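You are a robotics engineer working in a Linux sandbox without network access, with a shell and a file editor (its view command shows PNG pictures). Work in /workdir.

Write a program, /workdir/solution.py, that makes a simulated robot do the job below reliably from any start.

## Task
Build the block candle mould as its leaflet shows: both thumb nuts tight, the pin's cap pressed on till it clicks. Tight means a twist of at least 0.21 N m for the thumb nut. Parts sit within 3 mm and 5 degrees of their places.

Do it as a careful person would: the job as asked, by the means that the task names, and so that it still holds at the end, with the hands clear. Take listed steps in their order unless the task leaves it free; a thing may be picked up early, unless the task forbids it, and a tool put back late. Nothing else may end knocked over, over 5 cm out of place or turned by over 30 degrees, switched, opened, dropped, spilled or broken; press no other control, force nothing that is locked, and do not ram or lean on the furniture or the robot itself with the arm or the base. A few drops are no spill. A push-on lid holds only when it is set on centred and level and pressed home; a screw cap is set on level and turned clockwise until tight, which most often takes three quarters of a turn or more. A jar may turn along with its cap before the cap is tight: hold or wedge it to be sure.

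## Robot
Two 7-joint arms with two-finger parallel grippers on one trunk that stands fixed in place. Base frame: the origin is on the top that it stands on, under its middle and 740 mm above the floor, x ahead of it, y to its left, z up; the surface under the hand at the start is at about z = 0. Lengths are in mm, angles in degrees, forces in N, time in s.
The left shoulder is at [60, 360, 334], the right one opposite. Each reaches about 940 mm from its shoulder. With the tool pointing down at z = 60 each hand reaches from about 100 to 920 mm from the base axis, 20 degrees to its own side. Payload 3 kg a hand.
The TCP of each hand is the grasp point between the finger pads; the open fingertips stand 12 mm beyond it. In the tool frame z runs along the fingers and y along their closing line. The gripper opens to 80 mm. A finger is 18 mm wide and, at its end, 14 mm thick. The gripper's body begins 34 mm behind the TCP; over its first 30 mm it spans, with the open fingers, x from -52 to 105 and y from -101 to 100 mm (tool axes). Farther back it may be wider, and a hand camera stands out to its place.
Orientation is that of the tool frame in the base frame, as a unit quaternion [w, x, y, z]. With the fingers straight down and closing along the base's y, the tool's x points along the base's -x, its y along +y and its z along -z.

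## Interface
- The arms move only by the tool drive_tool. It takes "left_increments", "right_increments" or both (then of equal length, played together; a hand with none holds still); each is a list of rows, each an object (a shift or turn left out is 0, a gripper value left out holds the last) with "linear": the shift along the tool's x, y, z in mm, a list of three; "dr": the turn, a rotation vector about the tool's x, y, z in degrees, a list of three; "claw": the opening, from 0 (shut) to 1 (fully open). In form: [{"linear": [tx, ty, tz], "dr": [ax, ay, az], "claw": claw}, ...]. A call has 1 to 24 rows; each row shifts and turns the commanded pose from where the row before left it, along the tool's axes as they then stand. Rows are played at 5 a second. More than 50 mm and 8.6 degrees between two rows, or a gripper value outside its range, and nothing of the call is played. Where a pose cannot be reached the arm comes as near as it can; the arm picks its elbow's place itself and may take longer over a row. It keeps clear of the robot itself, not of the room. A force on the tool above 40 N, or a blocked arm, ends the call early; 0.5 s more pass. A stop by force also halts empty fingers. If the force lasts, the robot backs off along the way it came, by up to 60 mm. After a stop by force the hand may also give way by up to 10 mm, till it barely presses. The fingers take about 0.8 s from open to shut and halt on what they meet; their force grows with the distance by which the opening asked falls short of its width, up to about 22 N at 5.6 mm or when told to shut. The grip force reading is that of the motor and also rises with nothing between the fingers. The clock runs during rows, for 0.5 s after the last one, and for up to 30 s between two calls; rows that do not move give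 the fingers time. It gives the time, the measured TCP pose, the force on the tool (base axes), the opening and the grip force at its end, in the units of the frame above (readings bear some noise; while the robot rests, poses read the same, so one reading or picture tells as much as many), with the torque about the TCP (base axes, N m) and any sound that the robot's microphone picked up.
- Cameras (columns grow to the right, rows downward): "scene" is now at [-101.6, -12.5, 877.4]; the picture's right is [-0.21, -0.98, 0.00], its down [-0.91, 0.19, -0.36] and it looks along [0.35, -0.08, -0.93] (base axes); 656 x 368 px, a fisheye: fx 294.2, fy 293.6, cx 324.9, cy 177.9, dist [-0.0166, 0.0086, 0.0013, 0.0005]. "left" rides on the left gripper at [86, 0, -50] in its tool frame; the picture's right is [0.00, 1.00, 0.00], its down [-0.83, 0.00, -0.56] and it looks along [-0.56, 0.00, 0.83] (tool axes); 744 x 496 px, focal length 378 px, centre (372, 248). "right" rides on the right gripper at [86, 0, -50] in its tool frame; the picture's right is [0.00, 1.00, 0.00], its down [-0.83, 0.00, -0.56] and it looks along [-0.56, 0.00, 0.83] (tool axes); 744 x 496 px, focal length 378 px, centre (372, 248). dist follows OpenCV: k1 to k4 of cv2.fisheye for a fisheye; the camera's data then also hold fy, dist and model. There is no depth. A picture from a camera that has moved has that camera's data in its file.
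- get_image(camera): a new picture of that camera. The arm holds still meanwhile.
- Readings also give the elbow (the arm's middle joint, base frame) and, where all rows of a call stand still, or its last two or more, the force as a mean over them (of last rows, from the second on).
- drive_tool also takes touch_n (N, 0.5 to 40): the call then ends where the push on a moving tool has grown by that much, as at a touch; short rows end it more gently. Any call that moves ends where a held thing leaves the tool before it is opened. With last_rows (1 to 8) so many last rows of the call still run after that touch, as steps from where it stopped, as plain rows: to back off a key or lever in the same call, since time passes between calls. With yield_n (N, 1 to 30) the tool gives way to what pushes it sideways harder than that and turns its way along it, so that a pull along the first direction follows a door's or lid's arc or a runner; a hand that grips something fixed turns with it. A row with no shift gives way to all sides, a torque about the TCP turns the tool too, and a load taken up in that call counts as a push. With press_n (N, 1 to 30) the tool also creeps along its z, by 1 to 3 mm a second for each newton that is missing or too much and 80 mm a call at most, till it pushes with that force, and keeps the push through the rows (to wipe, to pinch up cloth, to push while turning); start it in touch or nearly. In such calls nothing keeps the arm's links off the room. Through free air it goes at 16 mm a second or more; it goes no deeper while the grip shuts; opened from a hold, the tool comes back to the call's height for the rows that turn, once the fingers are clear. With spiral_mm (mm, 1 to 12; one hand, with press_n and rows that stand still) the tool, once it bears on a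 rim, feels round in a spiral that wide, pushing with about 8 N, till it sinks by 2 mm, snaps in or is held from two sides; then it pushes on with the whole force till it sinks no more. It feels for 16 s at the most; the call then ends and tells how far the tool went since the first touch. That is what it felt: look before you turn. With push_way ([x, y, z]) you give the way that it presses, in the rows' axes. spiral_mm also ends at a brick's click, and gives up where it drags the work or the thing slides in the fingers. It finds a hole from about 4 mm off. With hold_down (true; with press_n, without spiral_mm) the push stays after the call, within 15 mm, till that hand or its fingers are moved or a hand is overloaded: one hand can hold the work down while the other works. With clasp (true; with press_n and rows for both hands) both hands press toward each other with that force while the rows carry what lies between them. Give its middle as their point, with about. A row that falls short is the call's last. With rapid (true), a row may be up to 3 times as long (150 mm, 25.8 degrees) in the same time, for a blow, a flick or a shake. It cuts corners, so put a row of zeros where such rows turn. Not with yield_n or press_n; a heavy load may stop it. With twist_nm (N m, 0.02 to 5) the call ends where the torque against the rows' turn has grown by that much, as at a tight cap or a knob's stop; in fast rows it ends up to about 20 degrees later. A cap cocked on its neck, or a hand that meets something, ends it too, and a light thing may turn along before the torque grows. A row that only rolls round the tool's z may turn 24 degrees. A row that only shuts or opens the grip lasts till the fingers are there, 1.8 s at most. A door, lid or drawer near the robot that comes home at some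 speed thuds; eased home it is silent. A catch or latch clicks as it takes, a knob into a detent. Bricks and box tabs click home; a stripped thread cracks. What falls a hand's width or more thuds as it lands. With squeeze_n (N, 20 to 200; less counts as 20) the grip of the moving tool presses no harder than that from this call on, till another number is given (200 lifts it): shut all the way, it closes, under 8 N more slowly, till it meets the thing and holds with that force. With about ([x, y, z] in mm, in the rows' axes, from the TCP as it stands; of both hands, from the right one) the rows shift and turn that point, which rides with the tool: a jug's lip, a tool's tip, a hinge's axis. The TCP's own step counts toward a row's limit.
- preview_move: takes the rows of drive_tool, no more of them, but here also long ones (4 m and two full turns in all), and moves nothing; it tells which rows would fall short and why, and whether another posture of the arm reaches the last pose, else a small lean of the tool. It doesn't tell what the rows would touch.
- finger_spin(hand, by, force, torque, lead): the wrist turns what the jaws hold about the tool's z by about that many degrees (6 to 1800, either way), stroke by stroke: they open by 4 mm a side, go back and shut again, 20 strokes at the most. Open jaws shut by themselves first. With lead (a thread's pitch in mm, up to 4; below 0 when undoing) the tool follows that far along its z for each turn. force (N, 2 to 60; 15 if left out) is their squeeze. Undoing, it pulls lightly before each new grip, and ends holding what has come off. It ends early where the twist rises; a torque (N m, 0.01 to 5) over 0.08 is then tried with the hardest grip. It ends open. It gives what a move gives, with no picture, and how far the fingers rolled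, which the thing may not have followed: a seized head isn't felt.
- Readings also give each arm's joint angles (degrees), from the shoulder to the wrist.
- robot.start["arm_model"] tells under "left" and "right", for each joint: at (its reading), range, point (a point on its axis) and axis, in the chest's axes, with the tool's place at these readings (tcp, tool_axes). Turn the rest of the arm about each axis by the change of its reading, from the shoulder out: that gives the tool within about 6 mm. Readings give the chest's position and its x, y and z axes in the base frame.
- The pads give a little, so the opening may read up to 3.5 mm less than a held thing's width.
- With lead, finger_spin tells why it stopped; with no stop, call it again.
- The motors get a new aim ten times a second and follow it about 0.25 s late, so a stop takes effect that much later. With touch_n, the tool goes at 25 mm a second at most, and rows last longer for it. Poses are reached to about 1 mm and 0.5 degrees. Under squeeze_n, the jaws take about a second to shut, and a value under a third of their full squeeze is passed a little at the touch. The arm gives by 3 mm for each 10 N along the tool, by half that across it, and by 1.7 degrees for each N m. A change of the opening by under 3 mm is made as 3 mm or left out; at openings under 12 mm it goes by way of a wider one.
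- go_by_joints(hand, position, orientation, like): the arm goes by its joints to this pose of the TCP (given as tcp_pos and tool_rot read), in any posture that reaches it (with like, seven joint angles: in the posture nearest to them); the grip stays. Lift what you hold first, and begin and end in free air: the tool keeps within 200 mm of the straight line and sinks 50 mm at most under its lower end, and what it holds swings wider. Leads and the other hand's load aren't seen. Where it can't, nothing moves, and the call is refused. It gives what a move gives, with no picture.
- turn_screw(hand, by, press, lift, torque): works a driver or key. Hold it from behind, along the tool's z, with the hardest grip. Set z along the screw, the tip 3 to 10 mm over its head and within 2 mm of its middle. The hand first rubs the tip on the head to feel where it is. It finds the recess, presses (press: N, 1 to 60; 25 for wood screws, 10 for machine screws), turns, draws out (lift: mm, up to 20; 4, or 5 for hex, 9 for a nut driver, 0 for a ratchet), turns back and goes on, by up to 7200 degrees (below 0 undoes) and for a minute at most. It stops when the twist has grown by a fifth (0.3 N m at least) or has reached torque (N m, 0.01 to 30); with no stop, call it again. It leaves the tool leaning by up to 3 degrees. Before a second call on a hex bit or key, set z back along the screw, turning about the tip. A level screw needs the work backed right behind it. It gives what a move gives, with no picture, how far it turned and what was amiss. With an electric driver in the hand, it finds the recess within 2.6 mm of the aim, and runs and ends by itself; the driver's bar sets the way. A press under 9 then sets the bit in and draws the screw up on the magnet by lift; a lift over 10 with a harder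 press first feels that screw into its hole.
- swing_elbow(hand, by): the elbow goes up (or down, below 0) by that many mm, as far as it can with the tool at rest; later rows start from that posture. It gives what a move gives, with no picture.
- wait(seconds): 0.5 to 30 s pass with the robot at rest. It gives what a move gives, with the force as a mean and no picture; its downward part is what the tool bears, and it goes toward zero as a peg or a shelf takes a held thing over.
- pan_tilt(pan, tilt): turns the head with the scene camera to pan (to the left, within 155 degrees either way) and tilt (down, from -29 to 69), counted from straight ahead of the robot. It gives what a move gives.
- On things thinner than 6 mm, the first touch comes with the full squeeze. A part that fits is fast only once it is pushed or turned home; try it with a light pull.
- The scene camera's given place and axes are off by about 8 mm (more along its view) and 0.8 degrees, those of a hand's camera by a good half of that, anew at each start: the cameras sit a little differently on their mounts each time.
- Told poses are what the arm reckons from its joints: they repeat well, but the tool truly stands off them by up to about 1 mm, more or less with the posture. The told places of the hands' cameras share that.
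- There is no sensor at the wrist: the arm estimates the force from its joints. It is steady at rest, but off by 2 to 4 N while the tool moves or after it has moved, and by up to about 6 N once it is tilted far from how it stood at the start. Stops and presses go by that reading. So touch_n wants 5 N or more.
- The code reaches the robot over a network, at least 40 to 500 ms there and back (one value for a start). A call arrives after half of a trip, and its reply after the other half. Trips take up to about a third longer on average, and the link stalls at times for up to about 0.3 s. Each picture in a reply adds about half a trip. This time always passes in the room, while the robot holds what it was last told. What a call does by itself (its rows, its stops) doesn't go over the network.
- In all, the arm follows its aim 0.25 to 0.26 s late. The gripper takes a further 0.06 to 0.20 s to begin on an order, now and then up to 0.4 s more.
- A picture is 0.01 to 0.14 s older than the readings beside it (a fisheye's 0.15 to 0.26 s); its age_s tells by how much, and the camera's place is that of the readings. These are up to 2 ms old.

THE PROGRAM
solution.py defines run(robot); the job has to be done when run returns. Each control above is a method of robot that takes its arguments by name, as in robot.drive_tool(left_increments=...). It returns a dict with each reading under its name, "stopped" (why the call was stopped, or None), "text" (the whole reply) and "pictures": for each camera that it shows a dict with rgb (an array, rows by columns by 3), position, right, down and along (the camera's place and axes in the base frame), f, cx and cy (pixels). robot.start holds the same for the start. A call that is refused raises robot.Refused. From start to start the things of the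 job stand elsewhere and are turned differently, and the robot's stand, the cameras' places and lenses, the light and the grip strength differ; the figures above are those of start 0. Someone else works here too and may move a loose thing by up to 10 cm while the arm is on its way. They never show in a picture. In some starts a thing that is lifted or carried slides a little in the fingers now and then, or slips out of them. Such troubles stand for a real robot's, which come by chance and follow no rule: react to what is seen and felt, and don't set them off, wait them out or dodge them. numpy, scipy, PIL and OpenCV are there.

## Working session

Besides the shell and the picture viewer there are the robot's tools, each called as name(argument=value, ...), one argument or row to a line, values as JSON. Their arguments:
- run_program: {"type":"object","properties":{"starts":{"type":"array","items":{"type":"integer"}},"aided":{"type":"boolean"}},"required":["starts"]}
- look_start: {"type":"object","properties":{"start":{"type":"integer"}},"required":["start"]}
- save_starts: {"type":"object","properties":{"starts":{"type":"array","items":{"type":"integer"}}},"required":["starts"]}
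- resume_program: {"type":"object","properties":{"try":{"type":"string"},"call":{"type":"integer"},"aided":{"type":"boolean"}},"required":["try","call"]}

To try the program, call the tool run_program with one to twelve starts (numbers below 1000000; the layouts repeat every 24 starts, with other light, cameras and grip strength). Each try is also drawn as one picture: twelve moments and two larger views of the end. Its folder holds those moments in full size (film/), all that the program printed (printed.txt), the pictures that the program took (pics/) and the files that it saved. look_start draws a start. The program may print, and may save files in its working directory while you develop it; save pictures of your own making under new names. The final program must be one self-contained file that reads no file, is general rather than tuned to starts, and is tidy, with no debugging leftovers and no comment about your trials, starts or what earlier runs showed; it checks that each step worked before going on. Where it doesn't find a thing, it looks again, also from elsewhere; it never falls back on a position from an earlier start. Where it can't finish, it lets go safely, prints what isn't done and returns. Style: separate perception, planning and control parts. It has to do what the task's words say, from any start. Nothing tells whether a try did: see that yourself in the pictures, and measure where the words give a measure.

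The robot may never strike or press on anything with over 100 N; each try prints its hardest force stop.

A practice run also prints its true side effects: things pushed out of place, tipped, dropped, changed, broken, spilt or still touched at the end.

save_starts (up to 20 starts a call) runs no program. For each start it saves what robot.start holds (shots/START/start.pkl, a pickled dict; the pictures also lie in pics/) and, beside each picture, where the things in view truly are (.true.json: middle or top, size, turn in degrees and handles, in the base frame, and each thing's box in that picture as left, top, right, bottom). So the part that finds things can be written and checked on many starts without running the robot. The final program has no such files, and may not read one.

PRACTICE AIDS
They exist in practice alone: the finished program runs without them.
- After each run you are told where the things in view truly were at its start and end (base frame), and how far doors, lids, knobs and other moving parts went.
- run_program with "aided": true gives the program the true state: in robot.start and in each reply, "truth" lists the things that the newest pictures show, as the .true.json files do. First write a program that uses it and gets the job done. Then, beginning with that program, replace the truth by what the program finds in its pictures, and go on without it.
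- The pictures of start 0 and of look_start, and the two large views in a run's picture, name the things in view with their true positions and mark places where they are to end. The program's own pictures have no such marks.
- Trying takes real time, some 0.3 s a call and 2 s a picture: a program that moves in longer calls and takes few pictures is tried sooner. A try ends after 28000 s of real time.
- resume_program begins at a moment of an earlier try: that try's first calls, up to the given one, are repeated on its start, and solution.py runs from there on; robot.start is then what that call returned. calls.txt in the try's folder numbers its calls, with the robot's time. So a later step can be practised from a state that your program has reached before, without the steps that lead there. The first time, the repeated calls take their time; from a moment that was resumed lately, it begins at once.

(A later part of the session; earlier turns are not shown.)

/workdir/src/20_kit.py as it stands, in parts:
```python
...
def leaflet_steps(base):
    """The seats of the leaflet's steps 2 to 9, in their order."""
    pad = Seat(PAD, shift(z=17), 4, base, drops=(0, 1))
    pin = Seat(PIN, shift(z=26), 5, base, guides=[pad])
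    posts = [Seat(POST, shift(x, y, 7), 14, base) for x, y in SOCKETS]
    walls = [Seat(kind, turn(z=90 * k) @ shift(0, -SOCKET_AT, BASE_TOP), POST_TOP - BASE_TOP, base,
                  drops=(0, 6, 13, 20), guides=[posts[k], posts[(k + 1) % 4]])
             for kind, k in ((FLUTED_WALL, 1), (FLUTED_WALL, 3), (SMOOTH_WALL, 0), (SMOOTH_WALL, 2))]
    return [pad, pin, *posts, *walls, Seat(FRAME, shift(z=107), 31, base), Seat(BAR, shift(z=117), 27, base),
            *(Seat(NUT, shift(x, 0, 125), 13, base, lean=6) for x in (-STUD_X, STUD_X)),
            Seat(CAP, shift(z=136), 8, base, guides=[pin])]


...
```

```bash
cd /workdir && for f in harness.py mk.py m_steps.py env.py world.py t_plan.py p_lay.py ev.py tr.py m_nut.py m_nut2.py m_cap.py lay.py; do echo "=== $f"; cat dev/$f; done
```

```text
=== harness.py


# ---- dev harness ----
import pickle, base64, time, traceback, builtins, zlib
np.set_printoptions(linewidth=200, suppress=True, precision=2)
_LOG = open('log.txt', 'w'); _EV = []; _N = [RESUME_CALL]
KINDS = {k.name: k for k in (BASE, RACK, LEAFLET, PAD, PIN, POST, FLUTED_WALL, SMOOTH_WALL, FRAME, BAR, NUT, CAP)}
def log(*a):
    builtins.print(*a, file=_LOG, flush=True)
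def print(*a):
    log('##', *a); builtins.print(*a)
_call = Link.call
def _logged(self, name, **kw):
    try:
        r = _call(self, name, **kw)
    except Trouble as t:
        log('REFUSED', name, kw, t); raise
    _N[0] += 1
    side = kw.get('hand') or kw.get('camera') or ('left' if 'left_increments' in kw else 'right')
    if 'clock' in r:
        rows = kw.get(side + '_increments', [])
        opts = {k: v for k, v in kw.items() if 'increments' not in k and k not in ('position', 'orientation', 'like', 'hand')}
        T = tool_pose(r, side); tilt = as_step(T @ FINGERS_DOWN)
        log(_N[0], f"{r['clock']:.0f}s", name[:5], side[0], len(rows), opts or '', 'p', np.array(r[side + '_tcp_pos']), 'z', T[:2, 2].round(3), 'F', np.array(r[side + '_wrist_force']), 'M', np.array(r[side + '_ft_torque']),
            'w', r[side + '_gripper_width'], np.round(r[side + '_joint angles']).astype(int) if len(rows) > 6 or name[0] == 'g' else '', r['stopped'] or '', ' | '.join(l for l in r['text'].split('\n') if not l.startswith(('left_', 'right_', 'clock', 'chest', 'head', 'truth', 'left joints', 'right joints')))[:400])
    elif name == 'get_image':
        log(_N[0], 'image', side)
    else:
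        log(_N[0], name, r['text'][:200])
    _TRUTH.extend((_N[0], t) for t in r.get('truth', []))
    return r
_TRUTH = []
Link.call = _logged
_look = Arm.look
def _numbered(self):
    v = _look(self); v.number = _N[0]; v.side = self.side
    cv2.imwrite(f'v{v.number}.png', v.rgb[:, :, ::-1].astype(np.uint8)); return v
Arm.look = _numbered
_track = track
def track(views, shape, pose, slack, blockers, pivot=None):
    seen = _track(views, shape, pose, slack, blockers, pivot)
    name = next((k.name for k in KINDS.values() if k.shape is shape), '?')
    log('   track', len(_EV), name, [v.number for v in views], 'd', as_step(inverse(pose) @ seen.pose).round(2), 'z', round(seen.pose[2, 3], 1), 'sup', round(seen.support, 2), seen.points)
    _EV.append(dict(name=name, views=[(v.number, (v.focal, *(v.centre + 0.5)), v.tool, v.mount, v.opening) for v in views], prior=pose, slack=slack, pivot=pivot, pose=seen.pose, support=seen.support, blockers=list(blockers)))
    return seen
def checkpoint(b, tag):
    things = b.scene.things
    st = dict(things=[(t.kind.name, t.place, None if t.on is None else things.index(t.on)) for t in things],
              arms={s: (a.mount, a.calibrated) for s, a in b.arms.items()}, working=b.pilot.working.side, start=b._start, call=_N[0],
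              room=b.scene.table._room.astype(np.uint8))
    pickle.dump(st, open(f'cp_{tag}.pkl', 'wb')); log('=== checkpoint', tag, 'call', _N[0])
def run(robot):
    st = pickle.loads(zlib.decompress(base64.b64decode(RESUME))) if RESUME else None
    start = st['start'] if st else {k: v for k, v in robot.start.items()}
    b = Builder(robot, start)
    b._start = {k: v for k, v in start.items() if k != 'pictures'}
    b._start['pictures'] = {c: {k: v for k, v in p.items() if k != 'rgb'} for c, p in start['pictures'].items()}
    t0 = time.process_time()
    try:
        if st:
            if 'clock' not in robot.start: b.link.call('wait', seconds=0.5)
            b.scene.things = [Thing(KINDS[n], p) for n, p, _ in st['things']]
            for t, (_, _, on) in zip(b.scene.things, st['things']): t.on = None if on is None else b.scene.things[on]
            for s, (m, c) in st['arms'].items(): b.arms[s].mount, b.arms[s].calibrated = m, c
            b.pilot.working = b.arms[st['working']]
            b.scene.table = Table.__new__(Table); b.scene.table._room = st['room'].astype(float)
        dev_main(b, st)
    except Exception:
        print(traceback.format_exc()[-900:])
    finally:
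        pickle.dump(dict(ev=_EV, truth=_TRUTH), open('events.pkl', 'wb')); log('cpu', time.process_time() - t0)
=== mk.py
"""mk.py main_file [run_dir checkpoint_tag] : builds a dev solution.py"""
import sys,glob,pickle,base64,zlib
src=''.join(open(f).read() for f in sorted(glob.glob('/workdir/src/*.py')))
res,call='',0
if len(sys.argv)>2:
    raw=open(f'{sys.argv[2]}/cp_{sys.argv[3]}.pkl','rb').read(); res=base64.b64encode(zlib.compress(raw)).decode(); call=pickle.loads(raw)['call']; print('resume',sys.argv[2].split('/')[-1],'call',call)
open('/workdir/solution.py','w').write(src+f'\n\nRESUME={res!r}\nRESUME_CALL={call}\n'+open('/workdir/dev/harness.py').read()+open(sys.argv[1]).read())
=== m_steps.py
def dev_main(b, st):
    if not st: b.build(); checkpoint(b, 'survey')
    base = b.scene.all_of(BASE)[0]; steps = leaflet_steps(base)
    for seat in steps:
        seat.part = next((t for t in b.scene.all_of(seat.kind) if t.on is base and apart(t.pose, seat.pose) < 8), None)
    for k, seat in list(enumerate(steps))[:LAST]:
        if seat.part: continue
        move = b.plan(seat)
        h = b.fetch(move); b.bring(move, h); b.leave(move); checkpoint(b, k + 1)
LAST = 12
=== env.py
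import glob,pickle,time,json,sys
for f in sorted(glob.glob('/workdir/src/*.py')): exec(compile(open(f).read(),f,'exec'))
exec(open('/workdir/dev/lay.py').read())
np.set_printoptions(linewidth=200,suppress=True,precision=2)
def cam_of(p):
    T=np.eye(4); T[:3,:3]=Rotation.from_matrix(np.c_[p['right'],p['down'],p['along']]).as_matrix(); T[:3,3]=p['position']; return T
NOM=shift(86,0,-50); NOM[:3,:3]=np.array([[0,1,0],[-.829,0,-.559],[-.559,0,.829]]).T
def mkview(r,corr=np.zeros(6),opening=80):
    p=list(r['pictures'].values())[0]; return View(p,cam_of(p)@inverse(NOM),NOM@nudge(corr),opening)
def draw(view,items,scale=1,crop=None,blockers=(),gain=1.2):
    """items: (shape,pose); crop=(world point, half size px)"""
    if crop is None: M=np.array([[scale,0,(scale-1)/2],[0,scale,(scale-1)/2]],float); size=(int(744*scale),int(496*scale))
    else:
        c=view.pixels(np.array(crop[0],float)); h=crop[1]; M=np.array([[scale,0,-(c[0]-h)*scale],[0,scale,-(c[1]-h)*scale]]); size=(int(2*h*scale),)*2
    im=cv2.warpAffine(np.clip(view.rgb[:,:,::-1]*gain,0,255).astype(np.uint8),M,size,flags=cv2.INTER_CUBIC)
    for (sh,pose),col in zip(items,itertools.cycle([(0,0,255),(0,255,0),(255,0,0),(0,255,255),(255,0,255)])):
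        P,_=view.outline(sh,pose,blockers)
        for p in view.pixels(carry(pose,P))@M[:,:2].T+M[:,2]: cv2.circle(im,(int(p[0]*16),int(p[1]*16)),12,col,-1,cv2.LINE_AA,4)
    return np.ascontiguousarray(im[::-1,::-1])
def grid(ims,cols,out='/workdir/tmp/m.png'):
    h=max(i.shape[0] for i in ims); w=max(i.shape[1] for i in ims)
    ims=[cv2.copyMakeBorder(i,0,h-i.shape[0],0,w-i.shape[1],0) for i in ims]; ims+=[ims[0]*0]*(-len(ims)%cols)
    cv2.imwrite(out,np.vstack([np.hstack(ims[i:i+cols]) for i in range(0,len(ims),cols)]))
=== world.py
exec(open('/workdir/dev/env.py').read())
LL=pickle.load(open('/workdir/dev/layouts.pkl','rb'))
def world(s):
    L=LL[s]; S=Scene(); st=pickle.load(open(f'/workdir/shots/{s}/start.pkl','rb'))
    M={h:ArmModel(st['arm_model'][h],np.array(st['chest position'])) for h in('left','right')}
    for n,k in {'mould base':BASE,'top frame':FRAME,'centring bar':BAR,'mould pad':PAD,'thumb nut':NUT,'pin cap':CAP}.items():
        for e in L[n]: S.things.append(Thing(k,upright(*e[:2],0,e[3])@k.rests[0]))
    for e in L['mould leaflet']+L.get('puzzle leaflet',[(L['mould leaflet'][0][0],L['mould leaflet'][0][1]+560,0,-90)]): S.things.append(Thing(LEAFLET,upright(*e[:2],0,e[3])@shift(y=-96)@LEAFLET.rests[0]))
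    P=np.array(L['corner post']); rack=Thing(RACK,upright(*P[:,:2].mean(0),0,P[0,3])@shift(26.5,-78.5)); S.things.append(rack)
    for i,sl in enumerate(rack_slots(rack)):
        if i<5 or i in(5,7,10,12): S.things.append(Thing(sl.kind,sl.place,rack))
    S.table=Table([mkview(pickle.load(open(rundir(s)+f'/{o}.pkl','rb'))[0]) for o in('o1','o2')])
    return S,Planner(S,M)
def pitch_of(hold): return round(np.degrees(np.arcsin(np.clip(-hold.pose[2,0],-1,1))))
KINDS = {k.name: k for k in (BASE, RACK, LEAFLET, PAD, PIN, POST, FLUTED_WALL, SMOOTH_WALL, FRAME, BAR, NUT, CAP)}
def fromcp(d,tag):
    st=pickle.load(open(glob.glob(f'/workdir/runs/{d}*')[0]+f'/cp_{tag}.pkl','rb')); S=Scene(); s0=st['start']
    S.things=[Thing(KINDS[n],p) for n,p,_ in st['things']]
    for t,(_,_,on) in zip(S.things,st['things']): t.on=None if on is None else S.things[on]
    S.table=Table.__new__(Table); S.table._room=st['room'].astype(float)
    return S,Planner(S,{h:ArmModel(s0['arm_model'][h],np.array(s0['chest position'])) for h in('left','right')})
=== t_plan.py
exec(open('/workdir/dev/world.py').read())
def show(m): return f'{m.side[0]}{-pitch_of(m.hold) or ""}'+(f'd{m.drop}' if m.drop else '')+f'({m.cost:.0f})'
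for s in map(int,sys.argv[1:]):
    S,P=world(s); base=S.all_of(BASE)[0]; row=f'{s:2d}'; t=time.time()
    for seat in leaflet_steps(base):
        ths=[x for x in S.all_of(seat.kind) if x.on is not base]; row+=f' {seat.kind.name[:2]}:'
        for k in range(3):
            m=P.move(ths[:1] if seat.kind is POST else ths,[seat],{'right':0,'left':1.5})
            if not m: row+='NONE'; th=ths[0]; break
            row+=show(m); th=m.thing
            if m.seat is seat: break
            th.put(m.seat.pose@m.twin); row+='>'
        th.place,th.on=seat.place,base
    print(row,round(time.time()-t),flush=True)
=== p_lay.py
exec(open('/workdir/dev/world.py').read())
def plot(S,sc=0.5,extra=()):
    im=np.full((int(620*sc),int(1000*sc),3),255,np.uint8)
    def px(p): p=np.atleast_2d(p); return np.c_[(300-p[:,1])*sc,(560-p[:,0])*sc].round().astype(np.int32)
    if S.table is not None:
        G=np.dstack(np.meshgrid(np.arange(im.shape[1]),np.arange(im.shape[0]))); W=np.dstack([560-G[...,1]/sc,300-G[...,0]/sc])
        im[S.table.room(W)>0]=(210,240,210)
    col=dict(base=(90,90,90),rack=(60,140,200),pad=(180,105,255),nut=(0,190,230),cap=(0,0,0),frame=(20,20,20),bar=(0,0,220))
    for t in S.things:
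        if t.kind.name=='leaflet':
            a=px(carry(t.pose,[[-210,0,0],[210,0,0]])); cv2.line(im,tuple(a[0]),tuple(a[1]),(200,100,0),2); continue
        for so in t.kind.shape.solids: cv2.polylines(im,[cv2.convexHull(px(carry(t.pose,box_skin(so,999))))],True,col.get(t.kind.name,(150,100,50)),1)
    for r in (76,260): cv2.circle(im,tuple(px([60,-360])[0]),int(r*sc),(255,0,0),1)
    cv2.circle(im,tuple(px([-30,0])[0]),int(58*sc),(255,0,0),1)
    for pts in extra: cv2.polylines(im,[px(pts)],True,(255,0,255),1)
    return im
if __name__=='__main__' and sys.argv[0].endswith('p_lay.py'):
    ims=[]
    for s in map(int,sys.argv[1:]):
        im=plot(world(s)[0],0.4); cv2.putText(im,str(s),(5,20),0,0.7,(0,0,0),2); ims.append(im)
    grid(ims,4)
=== ev.py
exec(open('/workdir/dev/env.py').read())
KINDS = {k.name: k for k in (BASE, RACK, LEAFLET, PAD, PIN, POST, FLUTED_WALL, SMOOTH_WALL, FRAME, BAR, NUT, CAP)}
def rd(x): return x if '/' in x else sorted(glob.glob(f'/workdir/runs/{x}*'))[0]
def events(d): return pickle.load(open(rd(d)+'/events.pkl','rb'))['ev']
def evview(d,v):
    n,k,tool,mount,op=v
    if isinstance(k,str):
        f=sorted(glob.glob(f'{rd(d)}/pics/*_{k}.png'))[(n-3)//3][:-4]; j=json.load(open(f+'.json')); j['rgb']=cv2.imread(f+'.png')[:,:,::-1]
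    else: j=dict(f=k[0],cx=k[1],cy=k[2],rgb=cv2.imread(f'{rd(d)}/v{n}.png')[:,:,::-1])
    return View(j,tool,mount,op)
if __name__=='__main__' and sys.argv[0].endswith('ev.py'):
    import os; os.system('rm -f /workdir/tmp/m.png')
    # ev.py run scale half  ids(a+b)...
    d=sys.argv[1]; E=events(d); sc=float(sys.argv[2]); h=int(sys.argv[3]); ims=[]
    for a in sys.argv[4:]:
        es=[E[int(i)] for i in a.split('+')]; v=evview(d,es[0]['views'][-1]); e=es[-1]
        c=e['pose'][:3,3] if e['pivot'] is None else e['pivot'][:3,3]
        ims.append(draw(v,[(KINDS[x['name']].shape,x['pose']) for x in es],sc,(c,h) if h else None,e['blockers'] if len(es)==1 else ()))
    grid(ims,min(len(ims),max(1,int(1600//ims[0].shape[1]))))
=== tr.py
import pickle,sys,glob
T=pickle.load(open(sorted(glob.glob(f'/workdir/runs/{sys.argv[1]}*'))[0]+'/events.pkl','rb'))['truth']; lo=int(sys.argv[3]) if len(sys.argv)>3 else 0; hi=int(sys.argv[4]) if len(sys.argv)>4 else 9e9; seen=set()
for n,t in T:
    k=(t['name'],tuple(t['centre']),t.get('tilt'),t.get('yaw'))
    if sys.argv[2] in t['name'] and k not in seen:
        seen.add(k)
        if lo<=n<=hi: print(n,[int(x) for x in k[1]],'t',k[2],'y',k[3],end='; ')
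print()
=== m_nut.py
def dev_main(b, st):
    base = b.scene.all_of(BASE)[0]; steps = leaflet_steps(base)
    for seat in steps:
        seat.part = next((t for t in b.scene.all_of(seat.kind) if t.on is base and apart(t.pose, seat.pose) < 8), None)
    seat=steps[12]
    move = b.plan(seat); arm=b.arms[move.side]
    h = b.fetch(move); h = b.hover(move, h, seat.depth)
    home = seat.mouth @ move.twin @ inverse(h)
    arm.glide(shift(z=14.5) @ home, pace=2)
    arm.approach(shift(z=14.5) @ home, carry(h,np.zeros((1,3))))
    b.follow([arm.look()], base)
    log('home',as_step(home), as_step(inverse(home)@arm.tool))
    arm.sink(14, 1, touch_n=6)
    log('touch', as_step(inverse(home)@arm.tool)); arm.look()
    checkpoint(b,'touch')
    for k in range(4):
        r=b.link.call('finger_spin', hand=arm.side, by=360, lead=1.0, torque=0.3); log(r['text']); log('spin', as_step(inverse(home)@arm.tool)); arm.look()
=== m_nut2.py
def dev_main(b, st):
    arm=b.arms['right']; out=[]
    for shut in (0,1,0,1):
        arm.grip(42); arm.play([{'dr':[0,0,-8]}]*(8 if out else 4)); arm.play([{'dr':[0,0,2]}]*2)
        if shut: arm.grip(0)
        row=[]
        for k in range(20):
            r=arm.play([{'dr':[0,0,1.5]}]*2); row.append((r['right_ft_torque'][2],r['right_gripper_width'],r['right_finger_force'],yaw_of(arm.tool)))
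        out.append(row); log('RES',shut,np.array(row).T.round(2).tolist(), [t['yaw'] for t in r['truth'] if 'nut' in t['name']][:1])
    arm.grip(42)
=== m_cap.py
def dev_main(b, st):
    base = b.scene.all_of(BASE)[0]; steps = leaflet_steps(base); arm=b.arms['right']
    for seat in steps:
        seat.part = next((t for t in b.scene.all_of(seat.kind) if t.on is base and apart(t.pose, seat.pose) < 8), None)
    b.scene.all_of(NUT)[[apart(t.pose,steps[12].pose) for t in b.scene.all_of(NUT)].index(min(apart(t.pose,steps[12].pose) for t in b.scene.all_of(NUT)))].put(steps[12].pose,base)
    arm.glide(shift(z=190)@arm.tool,pace=20)
    seat=steps[14]
    move = b.plan(seat)
    h = b.fetch(move); h = b.hover(move, h, seat.depth)
    home = seat.mouth @ move.twin @ inverse(h)
    arm.glide(shift(z=12.5) @ home, pace=2)
    arm.approach(shift(z=12.5) @ home, carry(h,np.zeros((1,3))))
    arm.look(); checkpoint(b,'over')
    log('home',as_step(home), as_step(inverse(home)@arm.tool))
    for k in range(16):
        arm.sink(1.5, 1.5); log('cap', as_step(inverse(home)@arm.tool))
        if arm.reading('wrist_force')[2]>32: break
    arm.look(); arm.grip(30); arm.glide(shift(z=20)@arm.tool); arm.look()
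=== lay.py
import pickle,json,glob,numpy as np
def rundir(s): return [d for d in glob.glob(f'/workdir/runs/0*_start{s}') if d.split('/')[-1][:3] in('009','010','011')][0]
def layout(s):
    out={}; T=[]
    for f in glob.glob(f'/workdir/shots/{s}/pics/*.true.json'): T+=json.load(open(f))['things']
    for f in glob.glob(rundir(s)+'/*.pkl'): T+=pickle.load(open(f,'rb'))[0]['truth']
    for t in T:
        if 'yaw' in t:
            L=out.setdefault(t['name'],[]); e=(*t['centre'],t['yaw'])
            if all(np.hypot(e[0]-o[0],e[1]-o[1])>3 for o in L): L.append(e)
    return out
```

```bash
cd /workdir && ls runs shots tmp | head -120; ls runs/029_start2; cat runs/029_start2/printed.txt | tail -40
```

```text
runs:
002_start1
004_start0
005_start0
006_start8
007_start2
008_start0
009_start0
009_start1
009_start2
009_start3
010_start10
010_start11
010_start12
010_start13
010_start4
010_start5
010_start6
010_start7
010_start8
010_start9
011_start14
011_start15
011_start16
011_start17
011_start18
011_start19
011_start20
011_start21
011_start22
011_start23
012_start2
012_start8
013_start2
014_start2
015_start2
016_start2
017_start2
018_start2
019_start2
020_start2
021_start2
022_start2
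023_start2
024_start2
025_start2
026_start2
027_start2
028_start2
029_start2

shots:
0
1
10
11
12
13
14
15
16
17
18
19
2
20
21
22
23
3
4
5
6
7
8
9

tmp:
a.png
a.py
a.txt
b.png
b.txt
c.png
d.py
fit.png
m.png
m0.png
m1.png
m2.png
o1_0.png
o1_1.png
o1_3.png
o2_0.png
o2_1.png
o2_3.png
o3_0.png
o3_1.png
o3_3.png
v.py
calls.txt
events.pkl
film
film.png
log.txt
near.pkl
pics
printed.txt
solution.py
```

View /workdir/start0/pics/000_scene.png

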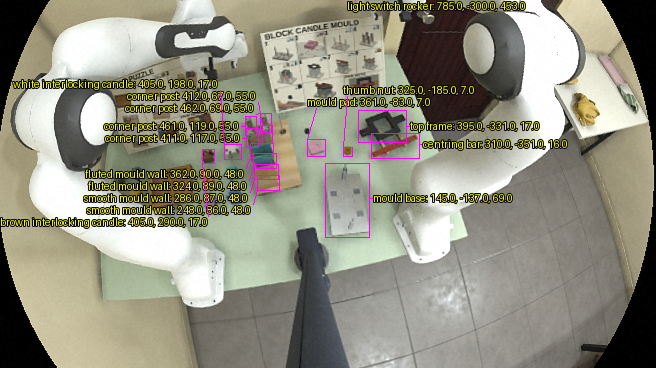

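```bash
cd /workdir && export OMP_NUM_THREADS=1 && time python3 dev/p_lay.py $(seq 0 23)
```

```text
real	0m2.399s
user	0m1.939s
sys	0m0.284s
```

View /workdir/tmp/m.png

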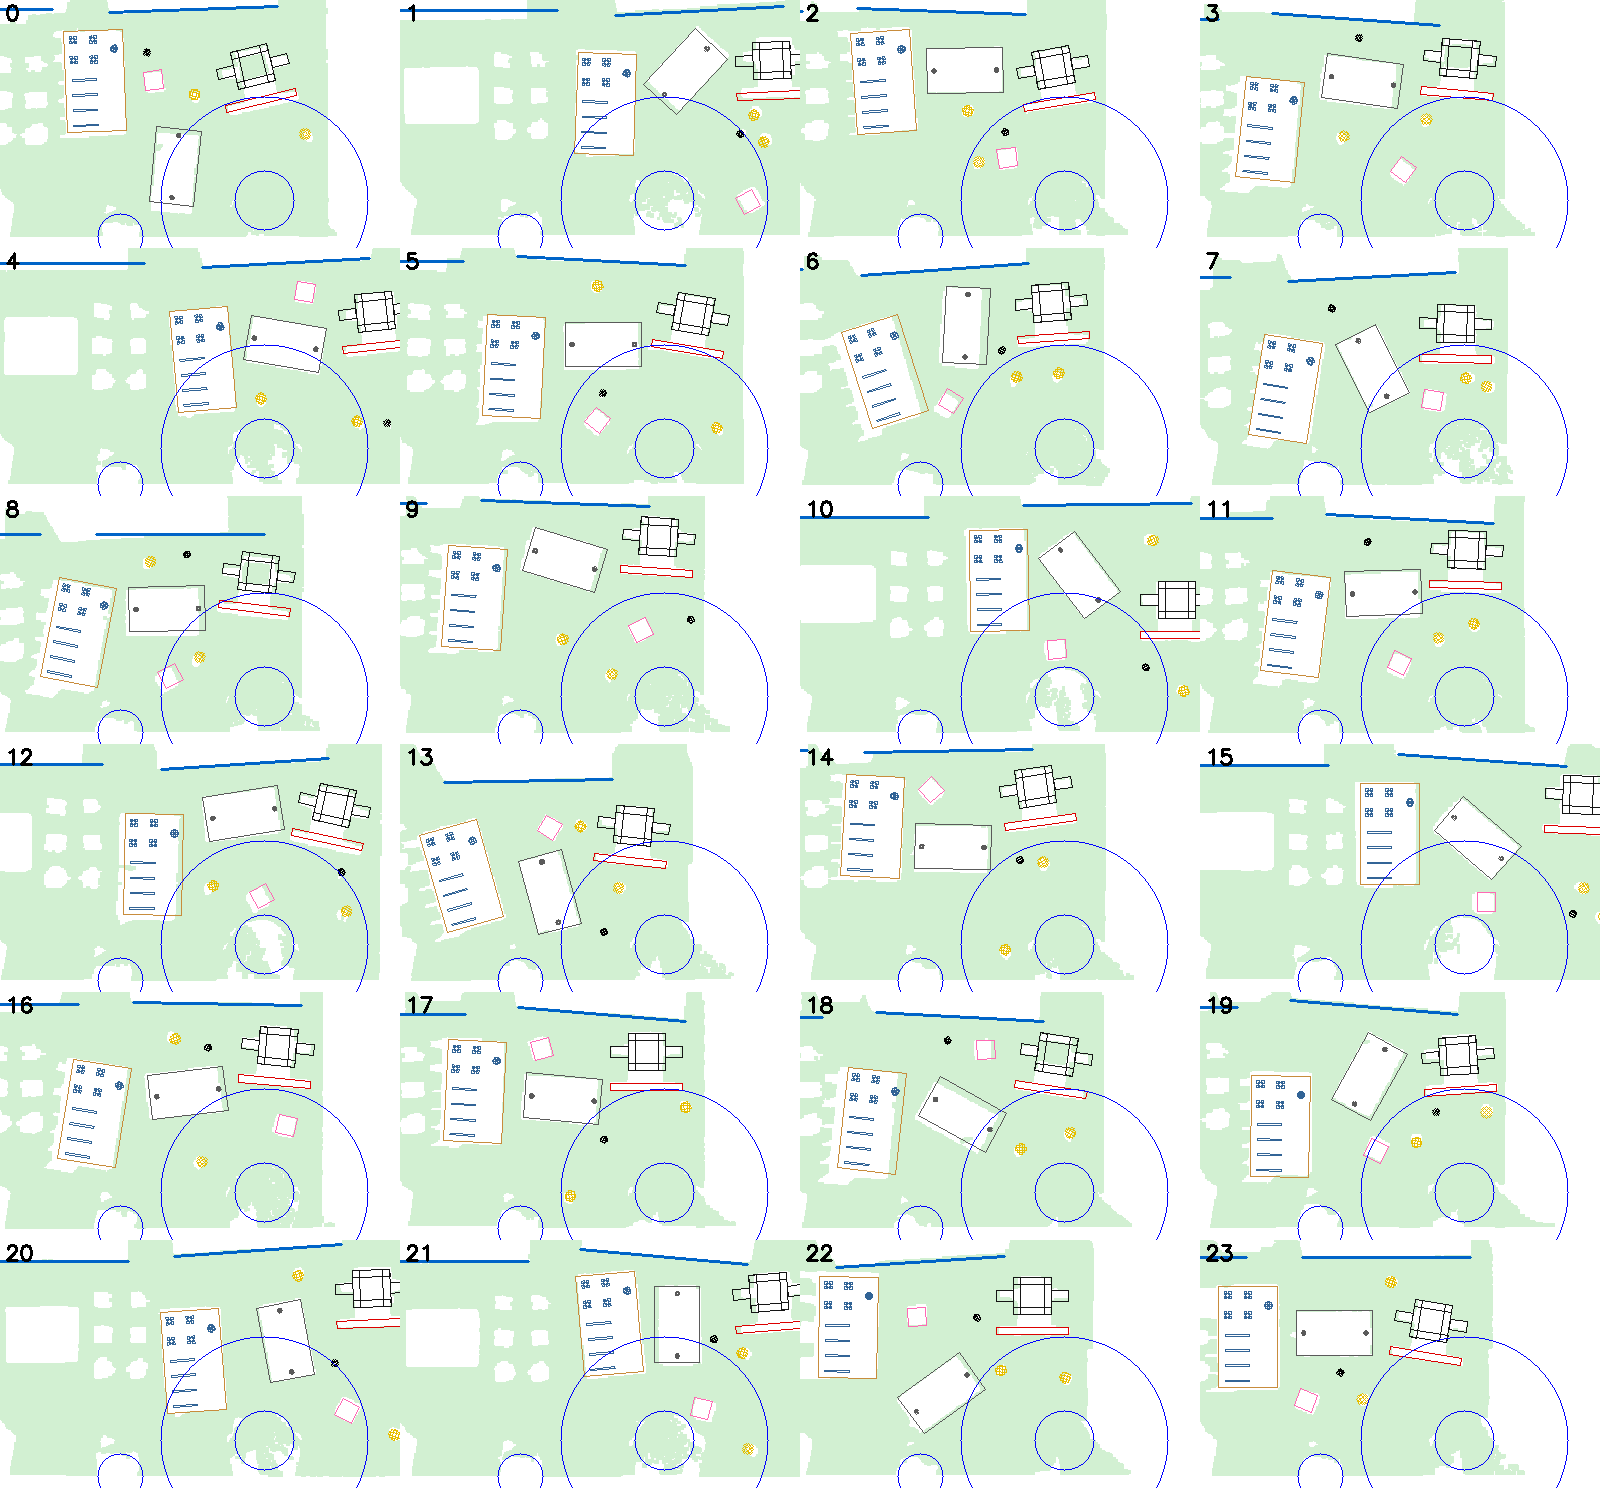

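```bash
cd /workdir && cat runs/019_start2/log.txt runs/022_start2/log.txt runs/028_start2/log.txt | grep "track" | awk '{n=$3; if ($4=="wall") n=$3"_wall"; s[n]=s[n]" "$(NF-1)"/"$NF} END {for (k in s) print k, substr(s[k],1,700)}'; grep -m3 preview runs/029_start2/log.txt; grep preview runs/029_start2/log.txt | grep -m2 "in reach"; cat dev/m_near.py; head -5 runs/028_start2/calls.txt; tail -3 runs/028_start2/calls.txt; grep -i -m3 "snap" runs/028_start2/log.txt
```

```text
smooth_wall  0.68/82 0.82/82 0.76/82 0.74/53 0.92/52 0.83/54 0.87/54 0.8/50 0.94/53 0.81/53 0.92/52 0.75/36 0.65/46 0.93/82 0.73/82 0.79/82 0.89/44 0.98/44 0.93/44 0.93/44 0.86/44 0.95/44 0.86/44 0.77/44 0.85/40 0.57/44
cap  1.0/40 0.91/46 0.92/48 1.0/25 1.0/25 0.64/25 0.67/24 1.0/25 0.96/25 1.0/25 1.0/26
base  0.94/320 0.95/280 0.97/233 0.95/295 0.91/459 0.94/441 0.94/449 0.9/477 0.91/464 0.94/430 0.89/398 0.88/329 0.82/317 0.85/335 0.93/449 0.93/260 0.92/226 0.94/205 0.93/207 0.92/287 0.74/460 0.84/405 0.8/367 0.8/392 0.76/468 0.93/302 0.95/242 0.95/219 0.95/224 0.9/310 0.95/464 0.91/433 0.97/427 0.81/385 0.96/447 0.9/390 0.96/383 0.96/408 0.94/356 0.97/385 0.88/276 0.91/226 0.93/240 0.9/188 0.91/304 0.86/266 0.92/265 0.9/257 0.87/201 0.88/302 0.95/95 0.97/62 0.98/51 0.76/63 0.9/129 0.97/100 0.99/86 0.94/94 0.92/118 0.9/106 0.77/191 0.78/189 0.88/168
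pad  1.0/112 0.99/112 1.0/112 0.88/100 0.93/124 0.92/100 0.96/100 0.83/100 0.86/116 0.81/100 0.87/120 0.95/146 1.0/112 0.96/139 0.96/137 0.98/135
fluted_wall  0.9/82 0.88/82 0.84/82 0.91/44 1.0/44 0.93/44 1.0/44 0.95/44 0.95/44 0.89/44 0.93/44 0.75/44 0.76/37 0.72/82 0.83/82 0.76/82 0.8/50 0.86/50 0.88/50 0.9/50 0.82/50 0.82/50 1.0/50 1.0/50 0.54/71 0.7/57
frame  0.9/262 0.82/282 0.96/246 0.81/310 0.69/247 0.56/179 0.63/179 0.66/179 0.55/179 0.61/179 0.6/179 0.65/179 0.63/179 0.77/242 0.87/259
pin  0.82/111 0.82/113 0.75/114 0.91/92 0.97/92 0.85/93 0.88/92 0.86/92 0.89/92 0.92/92 0.93/92 0.84/114 0.91/111 0.8/85 0.75/92 0.84/75
post  0.91/176 0.85/172 0.83/170 0.93/137 0.91/137 0.88/137 0.88/137 0.9/137 0.9/137 0.93/137 0.93/137 0.82/170 0.81/176 0.89/176 0.78/172 0.78/170 0.87/136 0.94/137 0.86/137 0.91/137 0.86/137 0.88/137 0.88/137 0.88/137 0.81/170 0.87/176 0.93/176 0.82/172 0.82/170 0.77/137 0.91/137 0.82/137 0.95/137 0.77/137 0.89/137 0.84/137 0.89/137 0.82/170 0.85/176 0.81/176 0.9/172 0.82/170 0.91/137 0.9/137 0.87/137 0.93/138 0.88/137 0.91/138 0.87/137 0.93/138 0.76/170 0.91/176 0.86/176 0.89/140 0.84/174 0.9/134 0.88/174 0.86/133 0.87/135 0.87/178 0.9/124 0.82/176 0.89/128 0.83/176 0.87/174 0.79/120 0.85/173 0.82/124 0.87/173 0.83/125 0.82/143 0.85/173 0.76/137 0.8/172 0.91/132 0.8/172
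rack  0.97/116 0.97/105 0.95/94 0.93/234 0.93/193 0.89/150 0.96/187 0.95/150 0.96/138 0.93/259 0.97/210 0.91/163 0.99/130 0.98/131 1.0/132 0.95/267 0.98/261 0.95/232 1.0/141 1.0/140 1.0/120 1.0/226 0.98/209 1.0/163 0.99/174 0.99/150 1.0/108
bar  0.94/227 0.88/223 0.89/162 0.87/93 0.86/93 0.86/94 0.85/94 0.83/93 0.84/93 0.82/94 0.83/94 0.89/166 0.95/158
5 preview_move right hand would fall short: row 1 (row 1: joint 4, 7 at its end (1 is at the shoulder); short by 45.0 mm and 18.0 degrees; another posture of the arm reaches the last pose)
6 preview_move right hand would fall short: row 1 (row 1: the arm would meet the robot's body; short by 157.0 mm and 64.0 degrees; no clear posture reaches the last pose from here; it does with the tool turned by [-
7 preview_move right hand would fall short: row 1 (row 1: the arm would meet the robot's body; short by 119.0 mm and 49.0 degrees; another posture of the arm reaches the last pose)
30 preview_move every row is in reach
35 preview_move every row is in reach
def dev_main(b, st):
    b.pilot.begin(); D=[]
    def reach(arm,pose):
        st=as_step(inverse(arm.tool)@pose)
        t=b.link.call('preview_move',**{arm.side+'_increments':[{'linear':st[:3].tolist(),'dr':st[3:].tolist()}]})['text']
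        return ('every row' in t or 'another posture of the arm reaches' in t), t
    for side in ('right','left'):
        arm=b.arms[side]; arm.grip(60)
        if side=='left': b.pilot.travel(arm,b.planner.stances('left',upright(350,-100,380,-60)@FINGERS_DOWN,b.scene.clutter())[0][0])
        for az in ((0,-60,60) if side=='right' else (0,)):
            for pitch,yaw in ((-24,180),(-24,150),(-24,210),(-12,180),(0,180),(38,0),(38,35),(46,0),(46,25)):
                lo,hi=100,196
                for k in range(5):
                    r=(lo+hi)/2
                    pose=upright(60,-360,0,az)@shift(r,0,17)@turn(z=yaw)@FINGERS_DOWN@turn(y=pitch)
                    ok,t=reach(arm,pose); D.append((side,az,pitch,yaw,r,ok,t,pose))
                    if ok: hi=r
                    else: lo=r
                print(side,az,pitch,yaw,hi,end='; ') if 0 else log('RES',side,az,pitch,yaw,hi)
    pickle.dump(D,open('near.pkl','wb'))
1 1.4 s drive_tool
2 2.9 s drive_tool
3 4.9 s go_by_joints
4 6.9 s go_by_joints
5 7.8 s drive_tool
529 1036.7 s get_image
530 1039.1 s drive_tool
531 1040.6 s drive_tool
524 1033s drive r 2  p [ 384.8 -112.3  151.8] z [-0.38 -0.17] F [ 0.1 -1.2 21.1] M [-0.01 -0.16  0.05] w 17.0   heard: snap
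```

```bash
cd /workdir && export OMP_NUM_THREADS=1 && sed -i 's/13, base, lean=6)/13, base)/' src/20_kit.py && (timeout 560 python3 dev/t_plan.py 0 1 3 4 5 7 10 12 > tmp/a.txt 2>&1 & timeout 560 python3 dev/t_plan.py 13 15 18 20 21 22 8 > tmp/b.txt 2>&1; wait); cat tmp/a.txt tmp/b.txt
```

```text
 0 pa:r30(7) pi:l(2) po:l(4) po:l(3) po:r12(2) po:l(2) fl:ld13(2) fl:ld13(3) sm:r50d6(7) sm:ld13(3) fr:l(2) ba:l(3) nu:l(2) nu:r-25(3) ca:l(2) 77
 1 pa:r30(4) pi:r(1) po:NONE po:r(1) po:r(1) po:r(1) fl:rd13(2) fl:r-12d6(3) sm:r-25d6(3) sm:r-25d6(3) fr:r(1) ba:r(1) nu:r-12(3) nu:r(1) ca:r-12(2) 95
 3 pa:r30(5) pi:r(0) po:r(1) po:r(0) po:r(1) po:r(1) fl:rd13(1) fl:rd13(1) sm:rd13(1) sm:rd13(2) fr:r(1) ba:r(1) nu:r(1) nu:l(2) ca:NONE 65
 4 pa:r30(3) pi:r-12(2) po:l(2) po:NONE po:r(2) po:r(2) fl:r-12d6(3) fl:ld13(3) sm:l-12d13(4) sm:l-12d6(4) fr:r(2) ba:r-25(4) nu:r12(3) nu:NONE ca:r-12(2) 128
 5 pa:r30(4) pi:r(2) po:r12(2) po:l(2) po:r(1) po:r(1) fl:r12d13(2) fl:rd13(2) sm:ld13(3) sm:rd13(2) fr:r(1) ba:r-12(3) nu:r(1) nu:NONE ca:l(2) 82
 7 pa:r50(7) pi:r(2) po:l12(3) po:r(1) po:r(1) po:r12(2) fl:rd13(1) fl:r-12d6(3) sm:r-12d6(3) sm:rd13(2) fr:r(1) ba:l(2) nu:l-12(3) nu:r38(4) ca:r(2) 32
10 pa:r50(7) pi:r(2) po:r(2) po:l(3) po:r(2) po:r(1) fl:r12d13(3) fl:rd13(2) sm:ld13(3) sm:r12d13(3) fr:r(1) ba:r(2) nu:r(1) nu:r25(3) ca:r25(3) 27
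12 pa:r50(15)>r30(3) pi:r(1) po:r(1) po:r(1) po:l(2) po:r(2) fl:rd13(2) fl:rd13(2) sm:rd13(2) sm:ld13(3) fr:r(1) ba:r(1) nu:r25(3) nu:l(3) ca:r(2) 33
13 pa:l30(5) pi:r(1) po:l12(6) po:r(1) po:r(1) po:r(2) fl:rd13(1) fl:r-12d13(3) sm:r-12d6(3) sm:rd13(2) fr:r(1) ba:l(2) nu:l(2) nu:r38(4) ca:NONE 107
15 pa:NONE pi:r12(2) po:l(2) po:l(3) po:r12(2) po:r(1) fl:r25d6(3) fl:r-12d6(3) sm:ld13(3) sm:r-12d6(3) fr:r(2) ba:r-12(3) nu:r(2) nu:r-25(3) ca:r-12(3) 80
18 pa:r30(4) pi:r(1) po:r(3) po:r(1) po:r(1) po:l(2) fl:rd13(1) fl:rd13(4) sm:rd13(2) sm:rd13(2) fr:r(1) ba:r(2) nu:r38(6) nu:NONE ca:r(1) 69
20 pa:r30(4) pi:r25(3) po:r-12(2) po:l(3) po:r25(4) po:r(2) fl:l12d13(4) fl:r-25d6(3) sm:ld13(3) sm:r-25(3) fr:r(1) ba:r-12(3) nu:r(1) nu:r38(5) ca:r-25(3) 42
21 pa:NONE pi:r12(2) po:r(1) po:l(2) po:r25(4) po:r(1) fl:l-12d13(3) fl:rd13(2) sm:ld13(3) sm:r-25d6(3) fr:r(1) ba:r(2) nu:r(1) nu:r38(4) ca:r-25(3) 76
22 pa:r30(3) pi:r(1) po:r(1) po:r(1) po:r(2) po:l(2) fl:rd13(1) fl:rd13(2) sm:rd13(1) sm:r12d13(3) fr:r(1) ba:r(2) nu:l(2) nu:r38(5) ca:r(1) 27
 8 pa:r30(4) pi:r(1) po:r(1) po:l(3) po:r(1) po:r(1) fl:rd13(2) fl:rd13(1) sm:rd13(2) sm:rd13(2) fr:r(1) ba:l(3) nu:r12(1) nu:l(3) ca:r(1) 14
```

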